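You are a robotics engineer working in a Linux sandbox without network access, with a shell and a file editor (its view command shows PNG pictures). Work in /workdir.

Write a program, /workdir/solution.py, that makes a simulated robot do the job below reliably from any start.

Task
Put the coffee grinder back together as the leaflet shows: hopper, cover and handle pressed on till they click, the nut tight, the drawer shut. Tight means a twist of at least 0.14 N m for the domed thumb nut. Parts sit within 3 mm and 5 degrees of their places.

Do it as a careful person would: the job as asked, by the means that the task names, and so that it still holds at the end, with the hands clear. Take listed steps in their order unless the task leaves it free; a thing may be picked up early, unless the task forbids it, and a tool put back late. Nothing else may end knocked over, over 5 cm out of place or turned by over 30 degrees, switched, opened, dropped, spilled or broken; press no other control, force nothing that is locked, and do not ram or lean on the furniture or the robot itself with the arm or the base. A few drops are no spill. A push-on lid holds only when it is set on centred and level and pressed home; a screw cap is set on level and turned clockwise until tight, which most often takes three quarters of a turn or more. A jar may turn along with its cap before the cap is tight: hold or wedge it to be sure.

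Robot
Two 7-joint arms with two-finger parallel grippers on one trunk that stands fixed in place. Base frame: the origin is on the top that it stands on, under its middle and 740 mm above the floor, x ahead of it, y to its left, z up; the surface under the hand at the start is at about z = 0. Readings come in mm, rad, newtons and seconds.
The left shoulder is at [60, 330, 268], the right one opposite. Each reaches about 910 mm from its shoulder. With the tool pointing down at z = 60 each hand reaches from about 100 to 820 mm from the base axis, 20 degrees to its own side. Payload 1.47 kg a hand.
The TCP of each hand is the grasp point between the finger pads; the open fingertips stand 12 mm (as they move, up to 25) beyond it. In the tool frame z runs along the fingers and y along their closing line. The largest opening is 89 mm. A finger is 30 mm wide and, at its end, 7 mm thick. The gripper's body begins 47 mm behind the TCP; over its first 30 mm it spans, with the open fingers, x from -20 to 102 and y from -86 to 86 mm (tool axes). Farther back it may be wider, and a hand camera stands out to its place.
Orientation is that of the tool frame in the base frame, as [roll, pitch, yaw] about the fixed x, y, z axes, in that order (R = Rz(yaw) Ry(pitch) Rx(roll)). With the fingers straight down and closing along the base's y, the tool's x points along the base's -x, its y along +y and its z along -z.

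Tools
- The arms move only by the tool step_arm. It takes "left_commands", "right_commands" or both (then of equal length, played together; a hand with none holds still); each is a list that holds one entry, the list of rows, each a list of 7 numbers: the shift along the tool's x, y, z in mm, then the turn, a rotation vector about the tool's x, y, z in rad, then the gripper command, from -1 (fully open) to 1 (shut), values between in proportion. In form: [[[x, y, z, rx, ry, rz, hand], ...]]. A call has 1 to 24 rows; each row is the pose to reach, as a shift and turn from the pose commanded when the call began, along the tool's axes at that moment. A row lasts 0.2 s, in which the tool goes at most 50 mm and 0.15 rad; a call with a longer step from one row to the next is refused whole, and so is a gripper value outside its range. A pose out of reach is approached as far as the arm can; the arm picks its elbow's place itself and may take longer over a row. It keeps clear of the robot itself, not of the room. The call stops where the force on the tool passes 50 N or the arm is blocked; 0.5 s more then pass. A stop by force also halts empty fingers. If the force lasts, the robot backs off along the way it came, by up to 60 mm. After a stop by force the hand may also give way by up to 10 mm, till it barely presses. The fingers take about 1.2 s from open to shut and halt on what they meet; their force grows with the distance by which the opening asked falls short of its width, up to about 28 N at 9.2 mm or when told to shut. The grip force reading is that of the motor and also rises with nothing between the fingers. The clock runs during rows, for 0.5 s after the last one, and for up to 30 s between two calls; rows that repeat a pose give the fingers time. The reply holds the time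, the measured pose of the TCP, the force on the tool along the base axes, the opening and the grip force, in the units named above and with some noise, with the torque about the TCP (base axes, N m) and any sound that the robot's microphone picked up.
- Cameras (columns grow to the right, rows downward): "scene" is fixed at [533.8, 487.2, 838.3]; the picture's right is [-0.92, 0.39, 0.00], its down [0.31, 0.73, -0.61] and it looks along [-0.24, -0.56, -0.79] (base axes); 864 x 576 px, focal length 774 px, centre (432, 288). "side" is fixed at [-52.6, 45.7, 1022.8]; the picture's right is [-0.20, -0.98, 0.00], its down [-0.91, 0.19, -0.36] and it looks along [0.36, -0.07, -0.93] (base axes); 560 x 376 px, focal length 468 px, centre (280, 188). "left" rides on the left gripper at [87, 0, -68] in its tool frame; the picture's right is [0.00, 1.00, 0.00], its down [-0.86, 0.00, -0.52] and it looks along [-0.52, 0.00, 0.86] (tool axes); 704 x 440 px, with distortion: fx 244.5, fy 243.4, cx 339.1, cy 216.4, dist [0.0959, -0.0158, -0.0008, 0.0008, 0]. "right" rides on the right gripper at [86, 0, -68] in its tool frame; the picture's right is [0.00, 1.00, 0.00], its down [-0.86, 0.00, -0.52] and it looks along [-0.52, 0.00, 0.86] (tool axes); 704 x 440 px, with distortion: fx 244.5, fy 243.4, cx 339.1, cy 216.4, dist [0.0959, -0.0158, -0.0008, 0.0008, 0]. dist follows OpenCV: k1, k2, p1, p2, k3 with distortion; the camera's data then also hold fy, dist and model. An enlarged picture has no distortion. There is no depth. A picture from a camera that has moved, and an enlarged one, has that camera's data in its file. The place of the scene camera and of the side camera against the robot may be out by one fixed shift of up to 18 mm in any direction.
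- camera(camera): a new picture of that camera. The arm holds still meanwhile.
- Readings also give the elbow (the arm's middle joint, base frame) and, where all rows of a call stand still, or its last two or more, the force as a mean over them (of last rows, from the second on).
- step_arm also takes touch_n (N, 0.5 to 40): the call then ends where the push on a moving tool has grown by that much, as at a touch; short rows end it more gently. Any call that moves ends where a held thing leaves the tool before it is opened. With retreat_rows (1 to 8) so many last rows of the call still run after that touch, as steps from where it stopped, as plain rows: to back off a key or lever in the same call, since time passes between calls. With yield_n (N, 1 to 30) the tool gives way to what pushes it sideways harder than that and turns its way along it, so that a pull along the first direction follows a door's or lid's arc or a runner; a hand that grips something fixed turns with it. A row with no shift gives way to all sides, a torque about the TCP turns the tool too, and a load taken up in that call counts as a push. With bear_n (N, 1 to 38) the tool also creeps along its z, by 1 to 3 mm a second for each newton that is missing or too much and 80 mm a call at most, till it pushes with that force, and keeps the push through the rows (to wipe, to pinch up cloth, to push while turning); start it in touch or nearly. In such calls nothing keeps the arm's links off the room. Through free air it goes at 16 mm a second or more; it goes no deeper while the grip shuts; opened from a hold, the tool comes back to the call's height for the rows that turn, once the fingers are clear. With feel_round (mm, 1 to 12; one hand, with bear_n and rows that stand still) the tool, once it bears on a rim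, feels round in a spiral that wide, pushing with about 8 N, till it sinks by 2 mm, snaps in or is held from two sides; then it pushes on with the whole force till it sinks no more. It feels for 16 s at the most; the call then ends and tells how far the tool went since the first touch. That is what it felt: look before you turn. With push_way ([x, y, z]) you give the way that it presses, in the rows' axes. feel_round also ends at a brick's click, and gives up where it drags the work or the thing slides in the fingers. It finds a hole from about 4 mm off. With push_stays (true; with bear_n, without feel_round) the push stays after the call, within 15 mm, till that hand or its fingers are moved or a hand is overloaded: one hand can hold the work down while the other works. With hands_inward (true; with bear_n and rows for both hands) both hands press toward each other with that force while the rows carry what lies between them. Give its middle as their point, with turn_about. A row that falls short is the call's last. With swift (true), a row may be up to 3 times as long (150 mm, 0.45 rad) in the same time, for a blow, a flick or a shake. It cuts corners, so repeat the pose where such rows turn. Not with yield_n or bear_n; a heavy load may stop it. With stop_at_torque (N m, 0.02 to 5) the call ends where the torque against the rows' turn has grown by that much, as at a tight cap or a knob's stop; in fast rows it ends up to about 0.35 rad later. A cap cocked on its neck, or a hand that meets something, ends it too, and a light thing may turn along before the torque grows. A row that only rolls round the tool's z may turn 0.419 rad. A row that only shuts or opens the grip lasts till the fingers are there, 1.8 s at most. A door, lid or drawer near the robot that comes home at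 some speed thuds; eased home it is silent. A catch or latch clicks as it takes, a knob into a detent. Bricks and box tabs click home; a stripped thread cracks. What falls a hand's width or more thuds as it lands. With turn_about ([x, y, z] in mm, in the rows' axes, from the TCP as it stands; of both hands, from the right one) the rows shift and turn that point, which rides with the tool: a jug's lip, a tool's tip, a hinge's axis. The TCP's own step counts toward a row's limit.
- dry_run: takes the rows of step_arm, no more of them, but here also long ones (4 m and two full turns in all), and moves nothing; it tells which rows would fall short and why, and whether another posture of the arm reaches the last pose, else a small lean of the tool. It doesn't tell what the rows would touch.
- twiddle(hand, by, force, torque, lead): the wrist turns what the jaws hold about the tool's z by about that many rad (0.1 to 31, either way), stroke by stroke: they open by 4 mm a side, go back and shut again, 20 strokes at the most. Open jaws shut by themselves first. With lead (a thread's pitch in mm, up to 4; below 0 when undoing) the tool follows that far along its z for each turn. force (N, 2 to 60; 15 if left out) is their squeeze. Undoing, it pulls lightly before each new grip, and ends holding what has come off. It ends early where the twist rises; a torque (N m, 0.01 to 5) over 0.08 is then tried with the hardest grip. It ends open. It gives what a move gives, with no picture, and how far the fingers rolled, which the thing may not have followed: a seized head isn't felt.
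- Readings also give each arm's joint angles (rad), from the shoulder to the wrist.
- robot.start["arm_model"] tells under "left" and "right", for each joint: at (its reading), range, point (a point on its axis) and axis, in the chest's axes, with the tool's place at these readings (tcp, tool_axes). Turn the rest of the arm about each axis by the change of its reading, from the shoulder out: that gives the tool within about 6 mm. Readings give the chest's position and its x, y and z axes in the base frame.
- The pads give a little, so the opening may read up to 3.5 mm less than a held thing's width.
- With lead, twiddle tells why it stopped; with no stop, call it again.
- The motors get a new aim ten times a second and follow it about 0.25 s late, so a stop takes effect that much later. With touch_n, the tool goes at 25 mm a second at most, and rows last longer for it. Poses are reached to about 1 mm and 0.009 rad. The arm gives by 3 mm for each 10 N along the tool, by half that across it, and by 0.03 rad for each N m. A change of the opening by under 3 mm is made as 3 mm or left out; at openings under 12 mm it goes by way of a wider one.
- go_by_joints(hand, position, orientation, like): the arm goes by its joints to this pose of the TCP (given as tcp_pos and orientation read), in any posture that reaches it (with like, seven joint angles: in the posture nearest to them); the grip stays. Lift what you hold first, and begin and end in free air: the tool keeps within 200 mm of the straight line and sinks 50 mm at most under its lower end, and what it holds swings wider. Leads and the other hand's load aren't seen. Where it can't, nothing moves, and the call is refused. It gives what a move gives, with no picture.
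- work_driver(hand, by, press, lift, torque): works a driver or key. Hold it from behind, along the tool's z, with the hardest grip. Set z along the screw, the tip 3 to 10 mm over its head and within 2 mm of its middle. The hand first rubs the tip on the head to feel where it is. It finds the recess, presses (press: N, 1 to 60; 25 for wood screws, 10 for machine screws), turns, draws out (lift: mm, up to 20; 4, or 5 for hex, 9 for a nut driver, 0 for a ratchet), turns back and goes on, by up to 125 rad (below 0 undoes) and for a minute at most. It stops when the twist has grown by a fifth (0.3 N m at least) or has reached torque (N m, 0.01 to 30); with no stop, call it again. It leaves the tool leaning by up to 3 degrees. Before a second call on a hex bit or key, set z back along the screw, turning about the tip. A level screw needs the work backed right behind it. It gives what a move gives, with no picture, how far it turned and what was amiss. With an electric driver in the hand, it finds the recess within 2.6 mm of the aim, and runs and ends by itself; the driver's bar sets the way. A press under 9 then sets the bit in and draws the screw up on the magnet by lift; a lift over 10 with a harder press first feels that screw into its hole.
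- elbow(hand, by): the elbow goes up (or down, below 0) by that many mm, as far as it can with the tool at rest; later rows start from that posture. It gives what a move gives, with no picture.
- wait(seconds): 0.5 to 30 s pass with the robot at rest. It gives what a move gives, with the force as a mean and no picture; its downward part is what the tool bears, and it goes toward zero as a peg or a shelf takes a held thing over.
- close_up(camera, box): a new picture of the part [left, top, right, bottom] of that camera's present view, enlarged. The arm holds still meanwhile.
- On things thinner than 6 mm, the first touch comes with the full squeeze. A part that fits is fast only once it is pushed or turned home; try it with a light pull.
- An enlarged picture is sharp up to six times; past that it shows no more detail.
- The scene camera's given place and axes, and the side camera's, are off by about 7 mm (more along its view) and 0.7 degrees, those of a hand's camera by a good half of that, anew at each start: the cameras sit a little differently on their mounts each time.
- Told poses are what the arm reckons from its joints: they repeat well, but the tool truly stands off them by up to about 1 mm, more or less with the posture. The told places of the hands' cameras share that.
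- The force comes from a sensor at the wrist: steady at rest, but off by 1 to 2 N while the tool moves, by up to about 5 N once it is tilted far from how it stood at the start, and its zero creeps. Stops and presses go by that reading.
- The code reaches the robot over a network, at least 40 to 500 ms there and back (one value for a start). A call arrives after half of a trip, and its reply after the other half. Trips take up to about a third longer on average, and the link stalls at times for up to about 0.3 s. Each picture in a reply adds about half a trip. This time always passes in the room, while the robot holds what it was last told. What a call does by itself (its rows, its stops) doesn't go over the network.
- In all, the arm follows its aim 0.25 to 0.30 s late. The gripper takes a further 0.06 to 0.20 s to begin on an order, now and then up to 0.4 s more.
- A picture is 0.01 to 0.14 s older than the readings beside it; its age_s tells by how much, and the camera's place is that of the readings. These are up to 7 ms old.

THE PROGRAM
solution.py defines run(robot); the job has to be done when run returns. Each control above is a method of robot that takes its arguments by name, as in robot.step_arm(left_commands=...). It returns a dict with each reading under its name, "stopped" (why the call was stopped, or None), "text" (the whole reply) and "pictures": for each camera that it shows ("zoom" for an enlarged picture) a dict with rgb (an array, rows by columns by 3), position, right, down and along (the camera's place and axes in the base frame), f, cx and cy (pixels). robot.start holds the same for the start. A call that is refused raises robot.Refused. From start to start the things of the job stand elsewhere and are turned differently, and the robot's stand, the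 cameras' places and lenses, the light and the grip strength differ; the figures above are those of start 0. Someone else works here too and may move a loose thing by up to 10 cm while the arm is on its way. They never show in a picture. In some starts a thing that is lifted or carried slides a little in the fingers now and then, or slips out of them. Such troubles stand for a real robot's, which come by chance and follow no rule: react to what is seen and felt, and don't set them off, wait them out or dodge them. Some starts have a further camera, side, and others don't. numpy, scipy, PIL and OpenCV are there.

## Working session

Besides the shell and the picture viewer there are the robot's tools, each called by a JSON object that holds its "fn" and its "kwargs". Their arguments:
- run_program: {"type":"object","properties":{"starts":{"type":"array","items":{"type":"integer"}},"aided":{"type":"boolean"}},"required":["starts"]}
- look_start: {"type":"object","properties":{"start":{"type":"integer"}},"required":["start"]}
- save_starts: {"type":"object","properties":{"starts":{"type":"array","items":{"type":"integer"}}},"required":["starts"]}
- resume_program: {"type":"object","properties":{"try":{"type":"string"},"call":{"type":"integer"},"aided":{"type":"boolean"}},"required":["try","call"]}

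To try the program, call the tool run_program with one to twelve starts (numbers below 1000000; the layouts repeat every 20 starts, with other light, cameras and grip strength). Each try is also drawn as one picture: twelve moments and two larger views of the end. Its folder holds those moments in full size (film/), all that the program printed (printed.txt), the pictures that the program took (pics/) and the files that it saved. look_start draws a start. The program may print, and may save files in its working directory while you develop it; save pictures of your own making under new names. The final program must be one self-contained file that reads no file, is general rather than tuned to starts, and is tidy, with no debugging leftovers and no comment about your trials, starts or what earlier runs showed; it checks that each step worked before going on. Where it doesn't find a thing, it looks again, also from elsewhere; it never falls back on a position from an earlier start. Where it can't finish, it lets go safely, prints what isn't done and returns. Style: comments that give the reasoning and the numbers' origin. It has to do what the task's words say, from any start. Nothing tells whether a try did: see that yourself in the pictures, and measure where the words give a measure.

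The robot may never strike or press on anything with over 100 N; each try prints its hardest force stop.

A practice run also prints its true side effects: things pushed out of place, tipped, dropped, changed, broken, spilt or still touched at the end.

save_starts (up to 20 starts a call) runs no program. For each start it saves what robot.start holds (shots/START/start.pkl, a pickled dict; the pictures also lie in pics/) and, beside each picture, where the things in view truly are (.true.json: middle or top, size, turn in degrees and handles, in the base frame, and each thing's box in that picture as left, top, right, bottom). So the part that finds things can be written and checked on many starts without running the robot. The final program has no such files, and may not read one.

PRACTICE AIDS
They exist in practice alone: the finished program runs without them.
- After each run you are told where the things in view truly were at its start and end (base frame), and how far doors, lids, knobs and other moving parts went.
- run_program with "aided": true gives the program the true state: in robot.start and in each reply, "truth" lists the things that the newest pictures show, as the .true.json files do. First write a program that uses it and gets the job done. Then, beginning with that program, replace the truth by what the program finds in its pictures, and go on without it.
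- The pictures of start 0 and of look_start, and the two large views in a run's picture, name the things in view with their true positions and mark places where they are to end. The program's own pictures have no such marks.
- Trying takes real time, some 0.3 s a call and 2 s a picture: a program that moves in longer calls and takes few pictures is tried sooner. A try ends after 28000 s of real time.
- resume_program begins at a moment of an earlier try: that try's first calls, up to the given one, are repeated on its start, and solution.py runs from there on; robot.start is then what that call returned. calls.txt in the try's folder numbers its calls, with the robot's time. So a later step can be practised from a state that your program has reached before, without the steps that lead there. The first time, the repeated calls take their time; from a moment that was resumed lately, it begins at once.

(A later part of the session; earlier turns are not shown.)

```bash
cd /workdir; cat dev/p4_motion.py dev/p4b_search.py
```

```text
# ============================================================================
# The arm, the room that it moves in, and its motions
# ============================================================================

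DOWN = np.diag([-1.0, 1.0, -1.0, 1.0])  # fingers straight down, closing along y
BOARD_TOP = 10.0


class Trouble(Exception):
    """A step did not go as planned."""


class Chain:
    """One arm's kinematics, from the arm model in the start's readings."""

    def __init__(self, start, side):
        model = start["arm_model"][side]
        chest = shift(start["chest position"])
        chest[:3, :3] = np.array(start["chest axes"]).T
        self.at, self.range = np.array(model["at"]), np.array(model["range"])
        self.points = apply(chest, model["point"])
        self.axes = np.array(model["axis"]) @ chest[:3, :3].T
        self.axes /= norm(self.axes)[:, None]
        tool = shift(model["tcp"])
        tool[:3, :3] = Rotation.from_matrix(np.array(model["tool_axes"]).T).as_matrix()
        self.tool = chest @ tool

    def forward(self, q):
        """The tool's pose, and a point on and the direction of each joint's axis."""
        R, p = np.eye(3), np.zeros(3)
        points, axes = np.empty((7, 3)), np.empty((7, 3))
        for i, angle in enumerate(q - self.at):
            points[i], axes[i] = R @ self.points[i] + p, R @ self.axes[i]
            R = R @ cv2.Rodrigues(self.axes[i] * angle)[0]
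            p = points[i] - R @ self.points[i]
        T = shift(p)
        T[:3, :3] = R
        return T @ self.tool, points, axes

    def solve(self, T, seed=None):
        """Joint angles with the elbow up, as the arm itself holds it, or None. Poses near a
        stretched arm, a straight wrist or the end of the last joint's range count as out of reach."""
        reach = T[:3, 3] - 247 * T[:3, 2] - self.points[1]
        if norm(reach) > 730:
            return None
        if seed is None:
            azimuth = math.atan2(reach[1], reach[0])
            seed = np.array([-azimuth, 0.3, 0.15, 1.6, 0, 1.3, 0])
            seed[6] = -yaw_of(inv(self.forward(seed)[0]) @ T)
        q = np.array(seed, float)
        for _ in range(30):
            now, points, axes = self.forward(q)
            error = np.r_[T[:3, 3] - now[:3, 3], 200 * rotvec(T @ inv(now)), 100 * (0.15 - q[2])]
            if norm(error) < 0.5:
                q[6] = wrap(q[6])
                ok = 0.6 < q[3] < 3.08 and 0.2 < q[5] < 2.75 and abs(q[6]) < 2.85 and abs(q[4]) < 2.1
                return q if ok else None
            J = np.vstack([np.cross(axes, now[:3, 3] - points).T, 200 * axes.T, 100 * np.eye(7)[2]])
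            step = np.linalg.solve(J.T @ J + 30 * np.eye(7), J.T @ error)
            q += step * min(1, 0.5 / np.abs(step).max())
        return None

    def links(self, q):
        """Centres of balls of LINK_RADIUS that hold the forearm and the wrist."""
        T, points, _ = self.forward(q)
        bend = points[6] - 97 * T[:3, 2]
        return np.vstack([spaced(points[3], points[4], 45), points[4], bend, (bend + points[6]) / 2])


LINK_RADIUS = 68
PALM_CLOUD = np.vstack([b.surface(14) for b in PALM])


class Room:
    """What is known to be where. The furniture is given from the housing, which is wedged on
    its work board; all sizes are measured in the pictures and rounded outward."""

    BOARD = Box((-205, 95), (-235, 235), (-10, 0))
    FURNITURE = [Box((-270, 400), (-420, -360), (-10, 900)),   # the bench's side wall
                 Box((285, 400), (-420, 650), (-10, 900)),     # its back wall
                 Box((-45, 200), (330, 560), (-10, 115))]      # laundry on its left end
    LEAFLET_FOOT, LEAFLET_SLOPE = 108.0, 0.70                  # x of its foot, and dx/dz
    # The robot's own camera post and feet, in the base frame.
    TRUNK = [Box((-150, 100), (-45, 45), (0, 130)), Box((-150, 55), (-35, 35), (0, 900)),
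             Box((-10, 130), (260, 400), (0, 330)), Box((-10, 130), (-400, -260), (0, 330))]

    def __init__(self):
        self.bench = None             # the housing's place, without its slight turn
        self.things = {}              # name: (shape, pose)
        self.other_arm = np.zeros((0, 3))

    def ground(self, P):
        """The height of the board or of the bench's top under each point."""
        q = apply(inv(self.bench), P)[..., :2]
        on = np.all((q > self.BOARD.lo[:2]) & (q < self.BOARD.hi[:2]), -1)
        return self.bench[2, 3] - np.where(on, 0, BOARD_TOP)

    def to_furniture(self, P):
        distances = [box.distance(P) for box in self.TRUNK]
        if self.bench is not None:
            q = apply(inv(self.bench), P)
            distances += [box.distance(q) for box in self.FURNITURE]
            leaflet = self.LEAFLET_FOOT + self.LEAFLET_SLOPE * (q[:, 2] + BOARD_TOP) - q[:, 0]
            distances.append(np.maximum(leaflet / math.hypot(1, self.LEAFLET_SLOPE), q[:, 1] - 190))
        return np.min(distances)

    def to_ground(self, P):
        if self.bench is None:
            return P[:, 2].min() - 200
        q = apply(inv(self.bench), P)
        return min(self.BOARD.distance(q).min(), q[:, 2].min() + BOARD_TOP)

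    def others(self, *names):
        return [thing for name, thing in self.things.items() if name not in names]

    def obstacles(self, *skip):
        return Obstacles(self, self.others(*skip))


class Obstacles:
    """The room with some of its things, ready for many questions of distance."""

    def __init__(self, room, things):
        self.room = room
        self.cloud = np.vstack([[[0, 0, -1e4]]] + [apply(T, shape.cloud) for shape, T in things])
        self.tree = cKDTree(self.cloud)

    def to_hand(self, tool, gap, ground=True):
        """The distance from the gripper to things and furniture, and (up to 30) to the ground."""
        boxes = fingers(gap)
        own = apply(tool, np.vstack([PALM_CLOUD] + [b.corners() for b in boxes]))
        P = apply(inv(tool), self.cloud)
        P = P[np.all((P > (-94, -120, -215)) & (P < (134, 120, 55)), 1)]
        least = min(30, self.room.to_furniture(own))
        for box in boxes + PALM:
            near = P[np.all((P > box.lo - least) & (P < box.hi + least), 1)]
            if len(near):
                least = min(least, box.distance(near).min())
        return min(least, self.room.to_ground(own)) if ground else least

    def to_load(self, points):
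        return min(self.tree.query(points, distance_upper_bound=40)[0].min(), self.room.to_furniture(points))

    def to_links(self, centres):
        least = self.to_load_centres(centres) - LINK_RADIUS
        if len(self.room.other_arm):
            least = min(least, norm(centres[:, None] - self.room.other_arm).min() - 2 * LINK_RADIUS)
        return least

    def to_load_centres(self, centres):
        return min(self.tree.query(centres, distance_upper_bound=120)[0].min(), self.room.to_furniture(centres))


def tool_pose(reading, side):
    T = shift(reading[side + "_tcp_pos"])
    T[:3, :3] = Rotation.from_euler("xyz", reading[side + "_orientation"]).as_matrix()
    return T


class Hand:
    """One hand. Rows are reckoned from the measured pose, so that errors don't add up."""

    def __init__(self, robot, side, room):
        self.robot, self.side, self.room = robot, side, room
        self.chain = Chain(robot.start, side)
        self.read(robot.start)
        self.asked_gap = WIDEST
        self.load = None  # the shape that it holds, and its pose in the tool frame
        self.mount = Mount(inv(self.T) @ frame_of(robot.start["pictures"][side]))

    def read(self, reply):
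        self.reply = reply
        self.T = tool_pose(reply, self.side)
        self.q = np.array(reply[self.side + "_joint angles"])
        self.gap = reply[self.side + "_finger_gap"]
        self.force = np.array(reply[self.side + "_ft_force"])
        self.torque = np.array(reply[self.side + "_torque"])
        return reply

    def play(self, poses, **options):
        """Runs through the poses. Only a call with options may be stopped."""
        grip = float(np.clip(1 - 2 * self.asked_gap / WIDEST, -1, 1))
        base = self.T
        for i in range(0, len(poses), 24):
            steps = [inv(base) @ T for T in poses[i:i + 24]]
            rows = [[*map(float, T[:3, 3]), *map(float, rotvec(T)), grip] for T in steps]
            reply = self.read(self.robot.step_arm(**{self.side + "_commands": [rows]}, **options))
            base = base @ steps[-1]
            if reply["stopped"]:
                if "left the tool" in reply["stopped"] and not self.load:
                    continue
                if not options:
                    raise Trouble(reply["stopped"])
                break
        return reply

    def line(self, T, step=30.0, rest=1, **options):
        n = math.ceil(max(norm(T[:3, 3] - self.T[:3, 3]) / step, norm(rotvec(inv(self.T) @ T)) / 0.12, 1))
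        return self.play([between(self.T, T, (i + 1) / n) for i in range(n)] + [T] * rest, **options)

    def settle(self, T, step=10.0):
        """The arm stops up to 1 mm off its aim; small further moves take that out."""
        for _ in range(4):
            self.line(T, step)
            if norm(self.T[:3, 3] - T[:3, 3]) < 0.25 and norm(rotvec(inv(self.T) @ T)) < 0.004:
                break

    def set_gap(self, gap):
        self.asked_gap = float(np.clip(gap, 0, WIDEST))
        self.play([self.T])
        return self.play([self.T] * 2)

    def clearance(self, obstacles, q):
        T = self.chain.forward(q)[0]
        least = min(obstacles.to_hand(T, self.gap), obstacles.to_links(self.chain.links(q)))
        if self.load:
            points = apply(T @ self.load[1], self.load[0].cloud[::3])
            least = min(least, obstacles.to_load(points), self.room.to_ground(points))
        return least

    def joint_line(self, a, b, step):
        n = math.ceil(max(np.abs(b - a) * [700, 700, 400, 500, 250, 250, 110]) / step + 1e-6)
        return [a + (b - a) * (i + 1) / n for i in range(n)]

    def route(self, goal, obstacles):
        """Joint angles along a way to the goal that keeps clear of everything: straight in joint
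        space if that will do, else over higher places at its ends or nearer the shoulder."""
        start = self.chain.solve(self.T, self.q)
        start = self.q if start is None else start

        def above(q):
            T = self.chain.forward(q)[0]
            inward = (self.chain.points[1] - T[:3, 3]) * [1, 1, 0]
            yield q
            for up, back in ((50, 0), (110, 0), (60, 60), (180, 0), (130, 70), (250, 0),
                             (220, 110), (120, 170), (230, 230)):
                via = self.chain.solve(shift(up * Z + back * inward / norm(inward)) @ T, q)
                if via is not None and abs(via[6] - q[6]) < 2:
                    yield via

        known = {}

        def clear(a, b, margin):
            """Near the ends of the way it needs only as much room as the ends have."""
            key = a.tobytes() + b.tobytes() + bytes([margin])
            if key not in known:
                steps = self.joint_line(a, b, 14)
                known[key] = all(
                    self.clearance(obstacles, q) >= min(margin, *(
                        room - 1.5 + 25 * np.abs(q - end).max() for end, room in ends))
                    for q in steps[2::4] + steps[::4] + steps[1::2])
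            return known[key]

        ends = [(q, self.clearance(obstacles, q)) for q in (start, goal)]
        ways = [(start, a, b, goal) for a in above(start) for b in above(goal)]
        ways.sort(key=lambda way: sum(len(self.joint_line(a, b, 5)) for a, b in zip(way, way[1:])))
        for margin in (22, 10, 3):
            for way in ways:
                legs = [(a, b) for a, b in zip(way, way[1:]) if a is not b]
                if all(clear(a, b, margin) for a, b in legs):
                    return [q for a, b in legs for q in self.joint_line(a, b, 450)]
        return None

    def swing_to(self, q):
        """One leg by the joints. Where the robot refuses that, rows follow the same way."""
        T = self.chain.forward(q)[0]
        angles = Rotation.from_matrix(T[:3, :3]).as_euler("xyz")
        try:
            reply = self.read(self.robot.go_by_joints(
                hand=self.side, position=T[:3, 3].tolist(), orientation=angles.tolist(), like=q.tolist()))
            if reply["stopped"]:
                raise Trouble(reply["stopped"])
        except self.robot.Refused as e:
            print("refused", e)
            poses = [self.T]
            for via in self.joint_line(self.q, q, 25):
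                pose = self.chain.forward(via)[0]
                n = math.ceil(max(norm(pose[:3, 3] - poses[-1][:3, 3]) / 45,
                                  norm(rotvec(inv(pose) @ poses[-1])) / 0.14, 1))
                poses += [between(poses[-1], pose, (i + 1) / n) for i in range(n)]
            self.play(poses[1:] + [poses[-1]])

    def travel(self, T, *skip):
        """Goes to a pose through free air."""
        goal = self.chain.solve(T)
        way = None if goal is None else self.route(goal, self.room.obstacles(*skip))
        if way is None:
            raise Trouble("no free way for the arm")
        for q in way:
            self.swing_to(q)
        if norm(self.T[:3, 3] - T[:3, 3]) > 2:
            self.line(T)
        if norm(self.T[:3, 3] - T[:3, 3]) > 6:
            raise Trouble("the arm fell short")

    def look(self, point, half):
        """An enlarged picture of what lies within half mm of a point."""
        lens = self.robot.start["pictures"][self.side]
        p = apply(inv(self.T @ self.mount.true), point)
        p[2] = max(p[2], 30)
        size = np.array(lens["rgb"].shape[1::-1])
        # Past six times an enlarged picture gains no detail.
        box = size / 2 * np.clip(half * lens["f"] * norm(p) / p[2] ** 2 / (size[1] / 2), 1 / 6, 1)
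        centre = np.clip(p[:2] / p[2] * lens["f"] + (lens["cx"], lens["cy"]), box, size - box)
        reply = self.robot.close_up(camera=self.side, box=[int(v) for v in (*centre - box, *centre + box)])
        return View(reply["pictures"]["zoom"], self.mount, self.gap, point)

    def viewpoints(self, point, distance, obstacles):
        """Reachable tool poses, nearest first, whose camera has the point at this distance and
        above the fingers in its picture; each with the direction from the point to the camera."""
        found = []
        for yaw, lean, off in itertools.product(np.arange(12) * math.pi / 6, (-0.5, -0.25, 0, 0.25, 0.5),
                                                (0.08, 0.4)):
            T = turn(yaw * Z) @ DOWN @ turn(lean * Y)
            camera = T @ self.mount.true
            back = camera[:3, :3] @ (math.sin(off) * Y - math.cos(off) * Z)
            T[:3, 3] = point + distance * back - camera[:3, 3]
            q = self.chain.solve(T)
            if q is not None:
                found.append((norm((q - self.q) * [2, 2, 0, 2, 1, 1, 0.5]), T, back, q))
        for _, T, back, q in sorted(found, key=lambda f: f[0]):
            if self.clearance(obstacles, q) > 14:
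                yield T, back


# ============================================================================
# Searching the bench for a part
# ============================================================================

class Survey:
    """Wide views of a patch of the bench, prepared for trying a shape at every place in it."""

    GRID, TILE, POINTS, BINS = 4.0, 20, 64, 8
    outlines = {}

    def __init__(self, views, low, high):
        self.views = views
        xs, ys = (np.arange(a, b, self.GRID) for a, b in zip(low, high))
        self.xy = np.stack(np.meshgrid(xs, ys, indexing="ij"), -1).reshape(-1, 2)
        cells = np.stack(np.meshgrid(np.arange(len(xs)), np.arange(len(ys)), indexing="ij"), -1) // self.TILE
        tile = (cells @ [1000, 1]).ravel()
        self.tiles = [np.flatnonzero(tile == t) for t in np.unique(tile)]
        self.maps = [self.edge_maps(view) for view in views]

    def edge_maps(self, view):
        """For each direction, how much clearer than round about an edge runs within 2.5 mm."""
        level = int(view.scale > 2.2)
        gx, gy = view.slope(level)
        scale = view.scale / 2 ** level
        size = 2 * round(2.2 * scale) + 1
        maps = []
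        for angle in np.arange(self.BINS) * math.pi / self.BINS:
            clear = clearness(gx, gy, math.cos(angle), math.sin(angle))[0]
            clear = cv2.dilate(clear, cv2.getStructuringElement(cv2.MORPH_ELLIPSE, (size, size)))
            clear = cv2.GaussianBlur(clear, (0, 0), scale) - cv2.blur(clear, (round(25 * scale),) * 2)
            clear[[0, -1]] = clear[:, [0, -1]] = 0
            maps.append(clear)
        return np.array(maps), level

    def outline(self, shape, way):
        """Some of the shape's edge points as seen from a direction; kept for each 10 degrees."""
        key = shape, tuple(np.round(6 * way / norm(way)))
        if key not in self.outlines:
            P, tangent = shape.edges(shape.middle + 330 * np.array(key[1]) / norm(key[1]))
            pick = np.linspace(0, len(P) - 1, self.POINTS).astype(int)
            self.outlines[key] = P[pick] - shape.middle, tangent[pick]
        return self.outlines[key]

    def scores(self, shape, R, middles, seen):
        """The match for the shape turned by R with its middle at each place; seen tells for each
        view which places it shows."""
        total = np.zeros(len(middles))
        for view, (maps, level), shown in zip(self.views, self.maps, seen):
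            if not shown.any():
                continue
            back, eye = inv(view.camera), view.camera[:3, 3]
            height, width = maps.shape[1:]
            lens = np.eye(3)
            lens[:2] = np.column_stack([np.diag(view.focal), view.centre + 0.5]) / 2 ** level
            for tile in self.tiles:
                tile = tile[shown[tile]]
                if not len(tile):
                    continue
                centre = middles[tile].mean(0)
                P, tangent = self.outline(shape, (eye - centre) @ R)
                P, tangent = P @ (lens @ back[:3, :3] @ R).T, tangent @ (lens @ back[:3, :3] @ R).T
                A = apply(back, middles[tile]) @ lens.T
                at = A.mean(0) + P
                along = tangent[:, :2] * at[:, 2:] - at[:, :2] * tangent[:, 2:]
                bins = np.round(np.arctan2(along[:, 0], -along[:, 1]) / math.pi * self.BINS).astype(np.int32)
                u, v, w = (a[:, None] + p for a, p in zip(A.T.astype(np.float32), P.T.astype(np.float32)))
                u, v = np.clip(u / w, 0, width - 1).astype(np.int32), np.clip(v / w, 0, height - 1).astype(np.int32)
                total[tile] += maps.ravel().take((bins % self.BINS * height + v) * width + u).mean(1)
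        # Where few views see a place, a good match may be luck.
        return total / (seen.sum(0) + 1.0)

    def candidates(self, shape, stances, others, count):
        """The best few poses that lie apart. A stance is an orientation, and the height of the
        shape's lowest point at each place (NaN where it can't stand like that)."""
        level = np.nan_to_num(stances[0][1])
        places = np.column_stack([self.xy, level + min(shape.middle[2], 25)])
        seen = np.array([view.shows(places, others) for view in self.views])
        for other, T in others:
            seen &= other.distance(apply(inv(T), places)) > 3
        found = []
        for R, lowest in stances:
            possible = ~np.isnan(lowest)
            rise = -((shape.cloud - shape.middle) @ R[2]).min()
            middles = np.column_stack([self.xy, np.nan_to_num(lowest) + rise])
            scores = self.scores(shape, R, middles, seen & possible)
            for _ in range(count):
                best = scores.argmax()
                T = shift(middles[best])
                T[:3, :3] = R
                found.append((scores[best], T @ shift(-shape.middle)))
                scores[norm(self.xy - self.xy[best]) < 20] = 0
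        kept = []
        for score, T in sorted(found, key=lambda f: -f[0]):
            if all(norm(apply(T, shape.middle) - apply(K, shape.middle)) > 14
                   or norm(rotvec(inv(K) @ T)) > 0.6 for _, K in kept):
                kept.append((score, T))
                if len(kept) == count:
                    break
        return kept
```

```bash
cd /workdir; cat dev/p5_job.py dev/dtail.py dev/ecommon.py dev/dv.py
```

```text
# ============================================================================
# Grips
# ============================================================================

class Grip:
    """The tool's pose in a part's frame once it is shut on it. The pads close along a line through
    point and their lowest corner ends depth below it; the tool leans about that line."""

    def __init__(self, point, closing, width, depth, lean, cost=0.0):
        T = np.eye(4)
        T[:3, :3] = np.column_stack([np.cross(closing, -Z), closing, -Z])
        T = T @ turn(lean * Y)
        sin, cos = abs(math.sin(lean)), math.cos(lean)
        inward = min(15, 0.45 * depth / max(sin, 1e-6))
        on_pad = (-np.sign(T[2, 0]) * (15 - inward), 0, tip_z(width) - (depth - inward * sin) / cos)
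        self.pose = shift(point) @ T @ shift(-np.array(on_pad))
        self.width, self.lean, self.cost = width, lean, cost + 4 * abs(lean)


LEANS = (0, 0.2, -0.2, 0.4, -0.4, 0.6, -0.6)


def across(height, width, depth, leans=LEANS):
    return [Grip(height * Z, way, width, depth, lean) for way in circle(24) for lean in leans]


def by_sides(point, width, depth, cost=0.0):
    return [Grip(point, s * Y, width, depth, lean, cost) for s in (1, -1) for lean in LEANS]


class Part:
    def __init__(self, shape, grips, round=True):
        self.shape, self.grips, self.round = shape, grips, round


PARTS = {
    "drawer": Part(DRAWER, by_sides((20, 0, 35), 69, 26), round=False),
    "ring": Part(RING, across(32, 52.2, 7.5)),
    "spindle": Part(SPINDLE, [Grip(128 * Z, way, 7.9, 24, lean) for way in (X, Y, -X, -Y) for lean in LEANS],
                    round=False),
    "hopper": Part(HOPPER, [Grip(44.5 * way + 43.1 * Z, s * way, 3.1, 8.5, lean)
                            for way in circle(24) for s in (1, -1) for lean in (0.5, -0.5)]),
    "cover": Part(COVER, across(37, 25, 11)),
    "collar": Part(COLLAR, across(8.2, 29.7, 7.2)),
    "washer": Part(WASHER, across(4, 22.1, 3.3)),
    "crank": Part(CRANK, by_sides((0, 0, 14.2), 20.2, 12)
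                  + [Grip((CRANK_PIN, 0, 24), way, 5.8, 15, lean, 3) for way in circle(24) for lean in LEANS], round=False),
    "nut": Part(NUT, across(11.9, 21.6, 10)),
    "handle": Part(HANDLE, across(25, 29, 12)),
}


class Job:
    def __init__(self, robot):
        self.robot, self.room = robot, Room()
        self.hand = Hand(robot, "left", self.room)
        self.things = self.room.things

    def park_right(self):
        right = Hand(self.robot, "right", self.room)
        if right.T[1, 3] > -480:
            right.line(shift(280, -280, 620) @ DOWN, 40)
        self.room.other_arm = np.vstack([right.chain.links(right.q), apply(right.T, [-40 * Z, -120 * Z])])

    def views_of(self, point, half, distance, count, apart=0.8):
        views, ways = [], []
        for T, back in self.hand.viewpoints(point, distance, self.room.obstacles()):
            if all(back @ way < apart for way in ways):
                self.hand.travel(T)
                views.append(self.hand.look(point, half))
                ways.append(back)
                if len(views) == count:
                    break
        return views

    def calibrate(self):
        shape, T = self.things["housing"]
        views = self.views_of(apply(T, shape.middle), 90, 230, 6)
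        for reach in (14, 8, 4, 3, 1.5, 1.5, 1.5):
            k = reach / 14
            T, support = fit(shape, T, views, freedom_of(3 * k * np.eye(3), [0.02 * k * Z], (4 * k + 0.5, 0.01 * k + 0.003)), reach)
        self.things["housing"] = shape, T
        print("housing", desc(T), support, inv(self.hand.mount.told) @ self.hand.mount.true)
        return views

    def plan_grip(self, name, usable=lambda grip: True):
        part, (shape, T) = PARTS[name], self.things[name]
        obstacles = self.room.obstacles(name)
        found = []
        for grip in part.grips:
            tool = T @ grip.pose
            q = self.hand.chain.solve(tool)
            if q is not None and self.hand.chain.solve(shift(45 * Z) @ tool) is not None:
                found.append((grip.cost + 0.15 * abs(q[6]) + abs(q[4]), grip, tool, q))
        best = None
        for cost, grip, tool, q in sorted(found, key=lambda f: f[0]):
            if best and best[0] < cost:
                break
            gap = min(grip.width + 16, WIDEST)
            room = min(obstacles.to_hand(tool, gap, ground=False), obstacles.to_links(self.hand.chain.links(q)))
            if room > 1.5 and usable(grip):
                cost += 3 / room
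                if not best or cost < best[0]:
                    best = cost, grip, gap
        if not best:
            raise Trouble("no way to grip the " + name)
        return best[1:]

    def pick(self, name, usable=lambda grip: True):
        hand, shape = self.hand, PARTS[name].shape
        grip, gap = self.plan_grip(name, usable)
        T = self.things[name][1]
        hand.travel(shift(45 * Z) @ T @ grip.pose)
        hand.set_gap(gap)
        view = hand.look(apply(T, shape.middle), shape.radius + 8)
        T, support = fit(shape, T, [view], freedom_of([2 * X, 2 * Y], [] if PARTS[name].round else [0.03 * Z]), 6,
                         self.room.others(name))
        print(name, "seen", desc(T), round(support, 2), "lean", grip.lean)
        SHOW(view, [(shape, T)])
        tool = T @ grip.pose
        hand.line(shift(12 * Z) @ tool, rest=0)
        hand.settle(tool)
        hand.set_gap(0)
        print("gap", hand.gap, hand.force)
        hand.load = shape, inv(hand.T) @ T
        del self.things[name]
        hand.line(shift(50 * Z) @ hand.T, 12)
        print("lifted", hand.gap, hand.force)
        self.look_in_hand(name)

    def look_in_hand(self, name):
        hand = self.hand
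        shape, held = hand.load
        T = hand.T @ held
        view = hand.look(apply(T, shape.middle), shape.radius + 3)
        x, y, z = hand.T[:3, :3].T
        T, support = fit(shape, T, [view], freedom_of([4 * x, 0.7 * y, 3 * z], [0.08 * y, 0.03 * x, 0.03 * z]), 10)
        d = inv(held) @ inv(hand.T) @ T
        print(name, "in hand", (d[:3, :3] @ shape.middle + d[:3, 3] - shape.middle).round(2), np.degrees(rotvec(d)).round(2), round(support, 2))
        SHOW(view, [(shape, T)])
        hand.load = shape, inv(hand.T) @ T

    def tool_for(self, goal, held, yaws, rise, skip=()):
        """The best tool pose that has the held part at the goal, turned by one of the yaws."""
        hand, obstacles, best = self.hand, self.room.obstacles(*skip), None
        for yaw in yaws:
            tool = goal @ turn(yaw * Z) @ inv(held)
            q = hand.chain.solve(tool)
            if q is None or hand.chain.solve(shift(rise * Z) @ tool) is None:
                continue
            room = min(obstacles.to_hand(tool, hand.gap), obstacles.to_links(hand.chain.links(q)))
            cost = 0.15 * abs(q[6]) + abs(q[4]) + 3 / (room + 2)
            if room > -1 and (not best or cost < best[0]):
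                best = cost, goal @ turn(yaw * Z)

    def see_spindle(self):
        """The spindle leans about its foot."""
        H = self.things["housing"][1]
        T = H @ shift(0, 0, 53) @ turn(yaw_of(inv(H) @ self.things["spindle"][1]) * Z)
        views = self.views_of(apply(T, 125 * Z), 35, 170, 3, 0.7)
        lever = SPINDLE.middle[2]
        freedom = np.array([np.r_[np.cross(w, lever * Z), w, np.zeros(6)] for w in (0.04 * X, 0.04 * Y, 0.05 * Z)]).T
        T, support = fit(SPINDLE, T, views, np.hstack([freedom, freedom_of([0.3 * X, 0.3 * Y, 0.7 * Z])]), 14, self.room.others("spindle"))
        print("spindle", desc(inv(H) @ T), "tip", apply(inv(H) @ T, 152.3 * Z), round(support, 2))
        for view in views:
            SHOW(view, [(SPINDLE, T)])
        self.things["spindle"] = SPINDLE, T

    def best_way(self, ways, gap, *skip):
        """Of (cost, tool poses), the reachable way with the least cost and the most room."""
        chain, obstacles, found = self.hand.chain, self.room.obstacles(*skip), []
        for cost, way in ways:
            qs = [chain.solve(tool) for tool in way]
            if all(q is not None for q in qs):
                room = min(min(obstacles.to_hand(tool, gap), obstacles.to_links(chain.links(q)))
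                           for tool, q in zip(way, qs))
                if room > 2:
                    found.append((cost + 0.15 * abs(qs[-1][6]) + abs(qs[-1][4]) + 10 / room, way))
        print(len(found), 'ways')
        return min(found, key=lambda f: f[0])[1]


# ---- dev only
import pickle, time, os
np.set_printoptions(suppress=True,precision=3,linewidth=200)
def desc(T): return f"{T[:3,3].round(2)} yaw {math.degrees(yaw_of(T)):.2f} tilt {math.degrees(tilt_of(T)):.2f}"
SHAPES={'grounds drawer':('drawer',DRAWER),'burr ring':('ring',RING),'burr spindle':('spindle',SPINDLE),'knurled collar':('collar',COLLAR),'fibre washer':('washer',WASHER),'grinder crank':('crank',CRANK),'bean hopper':('hopper',HOPPER),'hopper cover':('cover',COVER),'domed thumb nut':('nut',NUT),'crank handle':('handle',HANDLE),'grinder housing':('housing',HOUSING)}
BYNAME={n:s for n,s in SHAPES.values()}; BYNAME['fixtures']=FIXTURES
def truth(reply):
    out={}
    for t in reply.get('truth',[]):
        if t['name'] in SHAPES:
            n,s=SHAPES[t['name']]; yaw=t['yaw']+(90 if n in('drawer','housing') else 0)
            out[n]=(s,shift(t['centre'])@turn(Z*math.radians(yaw))@shift(-s.middle))
    return out
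def packed(v): return dict(scale=v.scale,rgb=v.rgb,focal=v.focal,centre=v.centre,tool=v.tool,gap=2*(v.fingers[0].lo[1]+2),told=v.mount.told,true=v.mount.true)
def draw(view,items,w=704,gamma=0.75):
    im=np.ascontiguousarray(view.rgb[:,:,::-1]); im=(255*(im/255.)**gamma).astype(np.uint8)
    k=w/im.shape[1]; im=cv2.resize(im,None,fx=k,fy=k,interpolation=cv2.INTER_AREA)
    for n,(shape,T) in enumerate(items):
        P,_=shape.edges(apply(inv(T),view.camera[:3,3])); P=apply(T,P); P=P[view.shows(P,items[:n]+items[n+1:])]
        for u in (view.project(P)+0.5)*k-0.5: cv2.circle(im,(int(u[0]*8),int(u[1]*8)),9,[(0,255,0),(255,0,255),(255,255,0)][n%3],-1,cv2.LINE_AA,3)
    return im
NCALL=[0]; NSHOW=[0]
def SHOW(view,items=()):
    NSHOW[0]+=1
    cv2.imwrite(f'show_{NCALL[0]:04d}_{NSHOW[0]:03d}.jpg',draw(view,list(items)))
    pickle.dump(dict(packed(view),items=[(next((n for n,x in BYNAME.items() if x is s),None),T) for s,T in items]),open(f'show_{NCALL[0]:04d}_{NSHOW[0]:03d}.pkl','wb'))
class Proxy:
    def __init__(s,robot,start): s._r=robot; s.start=start; s.Refused=robot.Refused
    def __getattr__(s,k):
        f=getattr(s._r,k)
        def g(**kw):
            NCALL[0]+=1
            return f(**kw)
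        return g
def save(job,tag):
    h=job.hand; nm=lambda s: next(n for n,x in BYNAME.items() if x is s)
    job.hand.read(job.robot.wait(seconds=0.5))
    extra={k:v for k,v in job.__dict__.items() if k not in('robot','room','hand','things')}
    pickle.dump(dict(start=job.robot.start,call=NCALL[0],things={n:(nm(s),T) for n,(s,T) in job.things.items()},bench=job.room.bench,other=job.room.other_arm,told=h.mount.told,true=h.mount.true,asked=h.asked_gap,load=h.load and (nm(h.load[0]),h.load[1]),extra=extra),open(f'ck_{tag}.pkl','wb'))
    print('CHECKPOINT',tag,'call',NCALL[0],'time',h.reply['time'])
def restore(robot,path):
    d=pickle.load(open('/workdir/runs/'+path,'rb')); NCALL[0]=d['call']
    job=Job(Proxy(robot,d['start'])); h=job.hand; h.read(robot.start)
    job.things.update({n:(BYNAME[s],T) for n,(s,T) in d['things'].items()}); job.room.bench=d['bench']; job.room.other_arm=d['other']
    h.mount.told=d['told']; h.mount.true=d['true']; h.asked_gap=d['asked']; h.load=d['load'] and (BYNAME[d['load'][0]],d['load'][1])
    job.__dict__.update(d['extra'])
    return job
def tell(job,*names):
    r=job.robot.camera(camera='scene')
    for t in r.get('truth',[]):
        if t['name'] in SHAPES and SHAPES[t['name']][0] in names: print('  TRUTH',{k:v for k,v in t.items() if k not in('box','size')})
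def scene_zoom(job,point,half,cam='scene'):
    p=job.robot.start['pictures'][cam]; c=apply(inv(frame_of(p)),point); u=c[:2]/c[2]*p['f']+(p['cx'],p['cy']); h=half*p['f']/c[2]
    r=job.robot.close_up(camera=cam,box=[int(max(u[0]-1.5*h,0)),int(max(u[1]-h,0)),int(u[0]+1.5*h),int(u[1]+h)])
    NSHOW[0]+=1; cv2.imwrite(f'show_{NCALL[0]:04d}_{NSHOW[0]:03d}.jpg',r['pictures']['zoom']['rgb'][:,:,::-1])
def st(job,tag=''):
    h=job.hand; r=h.reply; print(' ',tag,'t',r['time'],h.T[:3,3],'F',h.force,'M',h.torque,'gap',h.gap,'stopped',r['stopped'],{k:r[k] for k in r if 'sound' in k})
def said(job): return job.hand.reply['text'].split('chest axes')[-1].split('\n',1)[-1][:400] if '\n' in job.hand.reply['text'].split('chest axes')[-1] else ''
def said(job):
    t=job.hand.reply['text']; return ' | '.join(l for l in t.split('\n') if not l.startswith(('left_','right_','time','chest','left joints','right joints'))).replace('the force on the tool changed by as much as was asked; the commanded pose now lies on the row\'s line, as far along as the tool got','TOUCH')
def st(job,tag=''):
    h=job.hand; r=h.reply; print(' ',tag,'t',r['time'],h.T[:3,3],'F',h.force,'M',h.torque,'gap',h.gap,said(job))
YAWS=np.arange(24)*math.pi/12
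def thread_on(job,name,z,yaws,extra=0):
    hand=job.hand; H=job.things['housing'][1]; S=job.things['spindle'][1]
    tip=apply(S,152.3*Z)
    job.pick(name); st(job)
    goal=job.tool_for(shift(tip[0],tip[1],H[2,3]+z)@turn(yaw_of(S)*Z),hand.load[1],yaws,60)
    up=tip[2]-goal[2,3]
    hand.travel(shift(0,0,up+15)@goal@inv(hand.load[1]))
    job.look_in_hand(name)
    tool=goal@inv(hand.load[1])
    hand.settle(shift(0,0,up+3)@tool); scene_zoom(job,tip,30)
    SHOW(hand.look(tip,25),[(SPINDLE,S),(hand.load[0],hand.T@hand.load[1])])
    save(job,name+'over')
    hand.line(shift(0,0,-4)@tool,2,touch_n=4); st(job,name+' down'); print((inv(H)@hand.T@hand.load[1])[:3,3])
    tell(job,name,'spindle')
    return goal
def drop(job,name,goal,gap):
    hand=job.hand
    hand.set_gap(gap); job.things[name]=hand.load[0],goal; hand.load=None
    hand.line(shift(0,0,55)@hand.T); tell(job,name,'spindle')

def press(job,force,way=-Z,rows=15):
    hand=job.hand
    hand.play([hand.T]*rows,bear_n=force,push_way=(way@hand.T[:3,:3]).tolist()); st(job,f'bear {force}')
"""dev helpers"""
import pickle,sys,time,glob,json,os
for _f in ('p1_geometry','p2_parts','p3_vision','p4_motion','p4b_search'): exec(open(f'/workdir/dev/{_f}.py').read())
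def draw(view,items,w=600,gamma=0.75):
    im=np.ascontiguousarray(view.rgb[:,:,::-1]); im=(255*(im/255.)**gamma).astype(np.uint8)
    k=w/im.shape[1]; im=cv2.resize(im,None,fx=k,fy=k,interpolation=cv2.INTER_AREA)
    for n,(shape,T) in enumerate(items):
        P,_=shape.edges(apply(inv(T),view.camera[:3,3])); P=apply(T,P); P=P[view.shows(P,items[:n]+items[n+1:])]
        for u in (view.project(P)+0.5)*k-0.5: cv2.circle(im,(int(u[0]*8),int(u[1]*8)),7,[(0,255,0),(255,0,255),(255,255,0)][n%3],-1,cv2.LINE_AA,3)
    return im
def tile(ims,cols,out='/workdir/v/a.png'):
    h=max(i.shape[0] for i in ims); w=max(i.shape[1] for i in ims)
    ims=[cv2.copyMakeBorder(i,0,h-i.shape[0],0,w-i.shape[1],0) for i in ims]
    while len(ims)%cols: ims.append(np.zeros_like(ims[0]))
    cv2.imwrite(out,np.vstack([np.hstack(ims[i:i+cols]) for i in range(0,len(ims),cols)]))
def desc(T): return f"{T[:3,3].round(2)} yaw {math.degrees(yaw_of(T)):.2f} tilt {math.degrees(tilt_of(T)):.2f}"
def old(run):
    S=[d for d in pickle.load(open(f'/workdir/runs/{run}/pics.pkl','rb')) if d['hand']=='left' and 'dist' not in d]
    d=S[0]; tool=shift(d['tcp']); tool[:3,:3]=d['R']; m=Mount(inv(tool)@frame_of(d)); V={}
    for d in S: V.setdefault(d['tag'],[]).append(View(d,m,d['gap']))
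    return V,m
def unpack(d,m):
    v=View.__new__(View); v.rgb=d['rgb']; v.mount=m; v.focal=d['focal']; v.centre=d['centre']; v.size=np.array(v.rgb.shape[1::-1]); v.tool=d['tool']; v.slopes={}; v.scale=d.get('scale',1.5)
    v.fingers=[Box(*zip(b.lo-2,b.hi+2)) for b in fingers(min(d['gap'],89))+PALM[:1]]; return v
def load(run,f='pics.pkl'):
    D=pickle.load(open(f'/workdir/runs/{run}/{f}','rb')); d=next(iter(D.values()))[0]; m=Mount(d['told']); m.true=d['true']
    return {k:[unpack(d,m) for d in v] for k,v in D.items()},m
def dims(build,par,T,views,freedom,rounds=3,fixed=(),span=1.5,others=()):
    par=dict(par)
    for r in range(rounds):
        T,s=fit(build(**par),T,views,freedom,3 if r==0 else 1.5,others)
        for k in par:
            if k in fixed: continue
            xs=par[k]+np.linspace(-span,span,7)/2**r; sc=[]
            for x in xs:
                c=Contour(build(**{**par,k:x}),T,views,1.5,others); sc.append(c.support(0.35))
            sc=np.array(sc); w=np.exp((sc-sc.max())/(np.ptp(sc)*0.15+1e-6)); par[k]=round(float(w@xs/w.sum()),2)
        print(desc(T),round(s,3),par,flush=True)
    return par,T
```

```bash
cd /workdir; for f in e13 e14 e15 e16 e17 e18 t11; do echo "## $f"; cat dev/$f.py; done
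```

```text
## e13
def lean_on(job,most,step=1.2):
    hand=job.hand; hand.read(job.robot.wait(seconds=0.5)); zero=hand.force.copy(); return zero
def push_home(job,zero,most,step=1.3,on=False):
    hand=job.hand; top=hand.T[2,3]
    for i in range(30):
        F=hand.force-zero
        side=np.clip(F[:2]/4,-0.6,0.6)
        hand.line(shift(side[0],side[1],-step)@hand.T,rest=2); st(job,'push')
        if ('heard' in hand.reply and not on) or hand.force[2]-zero[2]>most or hand.T[2,3]<top-7: break
    hand.line(shift(0,0,step*(i+1)+3)@hand.T); st(job,'off')
def run(robot):
    job=restore(robot,'012_start6/ck_hopperset.pkl'); hand=job.hand
    H=job.things['housing'][1]; NCALL[0]=195; hand.read(job.robot.wait(seconds=0.5)); hand.asked_gap=82; tool=shift(0,0,-5)@hand.T
    hand.line(shift(0,0,10)@tool@shift(0,0,-50))
    P=H@shift(0,0,95+44.4); gap=82
    hand.set_gap(60); hand.set_gap(gap)
    far,tool=job.best_way([(0,[shift(0,0,15)@T@shift(0,0,-10),T]) for T in [P@turn(yaw*Z)@DOWN@turn((math.pi/2-0.025)*Y)@shift(15,0,6-tip_z(gap)) for yaw in YAWS]],gap,'hopper')
    hand.travel(far); st(job,'far'); print(hand.q); hand.settle(shift(0,0,6)@tool)
    v=hand.look(apply(H,(0,0,125)),55)
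    T,s=fit(HOPPER,H@shift(0,0,96.3),[v],freedom_of([X,Y,0.3*Z],[0.005*X,0.005*Y]),4,job.room.others('hopper')); print(desc(inv(H)@T),s); SHOW(v,[(HOPPER,T)])
    hand.settle(shift(0,0,1)@tool); print(tool)
    zero=lean_on(job,0); scene_zoom(job,P[:3,3],100)
    push_home(job,zero,34,2.5,True)
    tell(job,'hopper','spindle')
    hand.line(far)
    job.things['hopper']=HOPPER,H@shift(0,0,95)
    save(job,'hopper'); return
    job.pick('cover'); st(job)
    goal=job.tool_for(H@shift(0,0,132),hand.load[1],YAWS,90)
    hand.travel(shift(0,0,88)@goal@inv(hand.load[1]))
    job.look_in_hand('cover')
    tool=goal@inv(hand.load[1])
    hand.settle(shift(0,0,77)@tool); zero=lean_on(job,0)
    hand.line(shift(0,0,-4)@tool,3,touch_n=4); st(job,'cover down'); print((inv(H)@hand.T@hand.load[1])[:3,3])
    push_home(job,zero,35)
    hand.set_gap(42); hand.load=None; job.things['cover']=COVER,H@shift(0,0,131)
    hand.line(shift(0,0,50)@hand.T); tell(job,'cover','spindle')
    job.see_spindle()
    drop(job,'collar',thread_on(job,'collar',168,YAWS),44)
    drop(job,'washer',thread_on(job,'washer',176.2,YAWS),36)
    save(job,'washer')
    return
    for x,y in itertools.product((-150,-120,-180),(-40,0,-80,40)):
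        goal=job.tool_for(H@shift(x,y,0),hand.load[1],[-math.pi/2,math.pi,0,math.pi/2],50)
        if goal is not None and job.room.obstacles().to_load(apply(goal,CRANK.cloud))>15: break
    print('stage',desc(goal))
    hand.travel(shift(0,0,30)@goal@inv(hand.load[1])); job.look_in_hand('crank')
    hand.line(shift(0,0,-4)@goal@inv(hand.load[1]),3,touch_n=4); st(job,'staged')
    drop(job,'crank',goal,20)
    save(job,'staged')
## e14
def wide(job,point,count,half=150,distance=340):
    views,ways=[],[]
    for T,back in job.hand.viewpoints(point,distance,job.room.obstacles()):
        if back[2]>0.76 and all(back@w<0.85 for w in ways):
            job.hand.travel(T); views.append(job.hand.look(point,half)); ways.append(back)
            if len(views)==count: break
    return views
def run(robot):
    job=Job(Proxy(robot,robot.start)); hand=job.hand; D={}
    job.park_right()
    t=time.time()
    D['first']=views=wide(job,np.array([380,-70,50.]),3,220,430)
    S=Survey(views,(250,-280),(560,140))
    c=S.candidates(HOUSING,[(np.eye(3),np.full(len(S.xy),BOARD_TOP))],[],3)
    print([(round(s,2),T[:3,3]) for s,T in c],time.time()-t)
    H,s=fit(HOUSING,c[0][1],views,freedom_of(5*np.eye(3),[0.02*Z]),14,finest=3); print(desc(H),s)
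    job.things['housing']=HOUSING,H; job.room.bench=shift(H[:3,3]); job.things['fixtures']=FIXTURES,job.room.bench
    job.things['spindle']=SPINDLE,job.room.bench@shift(55,-125,0)
    job.things['any']=Shape([Box((100,560),(-450,300),(60,61))],step=20),np.eye(4)
    D['cal']=job.calibrate(); H=job.things['housing'][1]
    D['survey']=[]
    for x,y in ((430,130),(240,130),(240,-110),(430,-110),(430,-320),(240,-320)):
        v=wide(job,np.array([x,y,15.]),3); print(x,y,len(v),time.time()-t); D['survey']+=v
    r=job.robot.camera(camera='scene')
    pickle.dump({k:[packed(v) for v in vs] for k,vs in D.items()},open('pics.pkl','wb'))
    pickle.dump(dict(H=H,truth=r.get('truth'),start=robot.start.get('truth')),open('meta.pkl','wb'))
## e15
def run(robot):
    job=restore(robot,'025_start6/ck_washer.pkl'); hand=job.hand
    H=job.things['housing'][1]; tell(job,'crank','washer','collar','cover','hopper')
    job.pick('crank',lambda g: abs(g.pose[0,1])>0.3); st(job)
    for x,y in itertools.product((-150,-120,-180),(-40,0,-80,40)):
        goal=job.tool_for(H@shift(x,y,0),hand.load[1],[-math.pi/2,math.pi,0,math.pi/2],50)
        if goal is not None and job.room.obstacles().to_load(apply(goal,CRANK.cloud))>15: break
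    print('stage',desc(goal))
    hand.travel(shift(0,0,30)@goal@inv(hand.load[1])); job.look_in_hand('crank')
    hand.line(shift(0,0,-4)@goal@inv(hand.load[1]),3,touch_n=4); st(job,'staged')
    drop(job,'crank',hand.T@hand.load[1],20)
    job.things['crank']=CRANK,goal
    job.see_spindle()
    save(job,'staged')
    goal=thread_on(job,'crank',180.2,[0])
    save(job,'crankdown')
## e16
def run(robot):
    job=restore(robot,'029_start6/ck_crankdown.pkl'); hand=job.hand
    H=job.things['housing'][1]
    S=job.things['spindle'][1]
    drop(job,'crank',H@shift(0,0,180.2)@turn(yaw_of(inv(H)@S)*Z),36)
    job.see_spindle()
    goal=thread_on(job,'nut',194,YAWS)
    save(job,'nutdown'); scene_zoom(job,apply(H,(0,0,200)),50)
    for k in range(4):
        hand.read(job.robot.twiddle(hand='left',by=8,force=15,torque=0.2,lead=0.8)); st(job,'twiddle'); tell(job,'nut','crank','spindle')
        scene_zoom(job,apply(H,(0,0,200)),90)
## e17
def run(robot):
    job=restore(robot,'030_start6/ck_nutdown.pkl'); hand=job.hand; NCALL[0]=446; hand.load=None
    H=job.things['housing'][1]
    hand.asked_gap=0; hand.line(shift(0,0,25)@hand.T); hand.set_gap(34)
    N=H@shift(-0.5,0.2,199); 
    tool=job.tool_for(N,inv(Grip(11.9*Z,Y,21.6,9,0).pose),YAWS,40)@Grip(11.9*Z,Y,21.6,9,0).pose
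    hand.travel(shift(0,0,30)@tool); hand.settle(tool); print(hand.q)
    tell(job,'nut','crank','spindle')
    for k in range(4):
        hand.read(job.robot.twiddle(hand='left',by=12,force=15,torque=0.2,lead=0.8)); st(job,'twiddle'); tell(job,'nut','crank','spindle')
        scene_zoom(job,apply(H,(0,0,200)),90)
## e18
def run(robot):
    job=Job(Proxy(robot,robot.start)); hand=job.hand; D={'v':[]}
    job.things.update(truth(robot.start)); job.room.bench=shift(job.things['housing'][1][:3,3].round())
    for p,yaw,lean in (((350,50,600),5,2.1),((200,-60,640),6,2.1),((430,-80,640),4,2.1),((350,0,700),5,2.7),((250,-30,560),3,1.9)):
        for k in (0,1,-1,-2):
            T=shift(p)@turn((yaw+k)*math.pi/12*Z)@DOWN@turn(lean*Y)
            q=hand.chain.solve(T,[0.3,0.2,0.15,1.8,1.7,1.4,-2.5])
            if q is not None: break
        else: print('no',p); continue
        try: hand.swing_to(q)
        except Trouble as e: print(e)
        r=job.robot.close_up(camera='left',box=[0,0,704,440]); v=View(r['pictures']['zoom'],hand.mount,89,np.zeros(3)); D['v'].append(packed(v)); SHOW(v); print(hand.T[:3,3],hand.q)
    pickle.dump(D,open('pics.pkl','wb'))
## t11
exec(open('/workdir/dev/dv.py').read())
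np.set_printoptions(suppress=True,precision=2,linewidth=200)
NAMES={'grounds drawer':'drawer','burr ring':'ring','burr spindle':'spindle','knurled collar':'collar','fibre washer':'washer','grinder crank':'crank','bean hopper':'hopper','hopper cover':'cover','domed thumb nut':'nut','crank handle':'handle'}
P=dict(hopper=(HOPPER,1,(0,)),cover=(COVER,1,(0,)),drawer=(DRAWER,40,(0,)),ring=(RING,1,(0,)),crank=(CRANK,48,(0,)),collar=(COLLAR,1,(0,)),handle=(HANDLE,1,(0,)),washer=(WASHER,1,(0,)),nut=(NUT,1,(0,)))
def stances(room,xy,shape,yaws,roll):
    q=xy-room.bench[:2,3]; lo,hi=room.BOARD.lo[:2],room.BOARD.hi[:2]
    ground=room.ground(np.column_stack([xy,0*xy[:,0]])); table=room.bench[2,3]-BOARD_TOP
    beyond=np.column_stack([q-hi,lo-q]); side=beyond.argmax(1); out=beyond.max(1)
    near=cKDTree(apply(room.bench,FIXTURES.cloud)[:,:2]).query(xy)[0]<0.5*shape.radius+3
    res=[]
    for yaw in np.arange(yaws)*2*math.pi/yaws:
        R=(turn(yaw*Z)@turn(roll*X))[:3,:3]
        res.append((R,ground))
        if shape.radius<50 and shape is not RING: res.append((R,np.where(near,ground+7.5,np.nan)))
        for k,way in enumerate((X,Y,-X,-Y)):
            for tilt in ((0.2,0.35) if yaws==1 else (0.17,)):
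                res.append((turn(tilt*np.cross(Z,way))[:3,:3]@R,np.where((side==k)&(out>-12)&(out<0.6*shape.radius),table,np.nan)))
    return res
run=sys.argv[1]
V,m=load(run); meta=pickle.load(open(f'/workdir/runs/{run}/meta.pkl','rb')); H=meta['H']
tr={NAMES[t['name']]:t for t in json.load(open(f'/workdir/shots/{int(run.split("start")[1])%20}/pics/000_scene.true.json'))['things'] if t['name'] in NAMES}
room=Room(); room.bench=shift(H[:3,3]); room.things.update(housing=(HOUSING,H),spindle=(SPINDLE,room.bench@shift(55,-125,0)))
t=time.time(); S=Survey(V['survey'],(120,-470),(570,280)); print('maps',time.time()-t,[round(v.scale,1) for v in S.views])
for name,(shape,yaws,rolls) in P.items():
    if sys.argv[2:] and name not in sys.argv[2:]: continue
    t=time.time()
    c=S.candidates(shape,stances(room,S.xy,shape,yaws,0),room.others(),5); t1=time.time()-t
    print(name,tr[name]['centre'],tr[name]['yaw'],tr[name]['tilt'],'%.1fs'%t1); res=[]
    for s,T in c:
        mid=apply(T,shape.middle)
        vs=sorted([v for v in S.views if v.shows(mid[None]+[[0,0,5]],room.others()).all()],key=lambda v:-v.pixels_per_mm(mid))[:5]
        T2,s2=fit(shape,T,vs,freedom_of([2.5*X,2.5*Y,2.5*Z],[0.06*X,0.06*Y]+([0.05*Z] if yaws>1 else [])),8,room.others(),finest=3)
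        print('    %.3f'%s,mid,'->',apply(T2,shape.middle),'yaw %.0f tilt %.0f'%(math.degrees(yaw_of(T2)),math.degrees(tilt_of(T2))),'%.3f'%s2,len(vs),'  <<<' if norm(apply(T2,shape.middle)-tr[name]['centre'])<8 else ''); res.append((s2,T2))
    room.things[name]=shape,max(res,key=lambda r:r[0])[1]
    print('    fit %.1fs'%(time.time()-t-t1))
```

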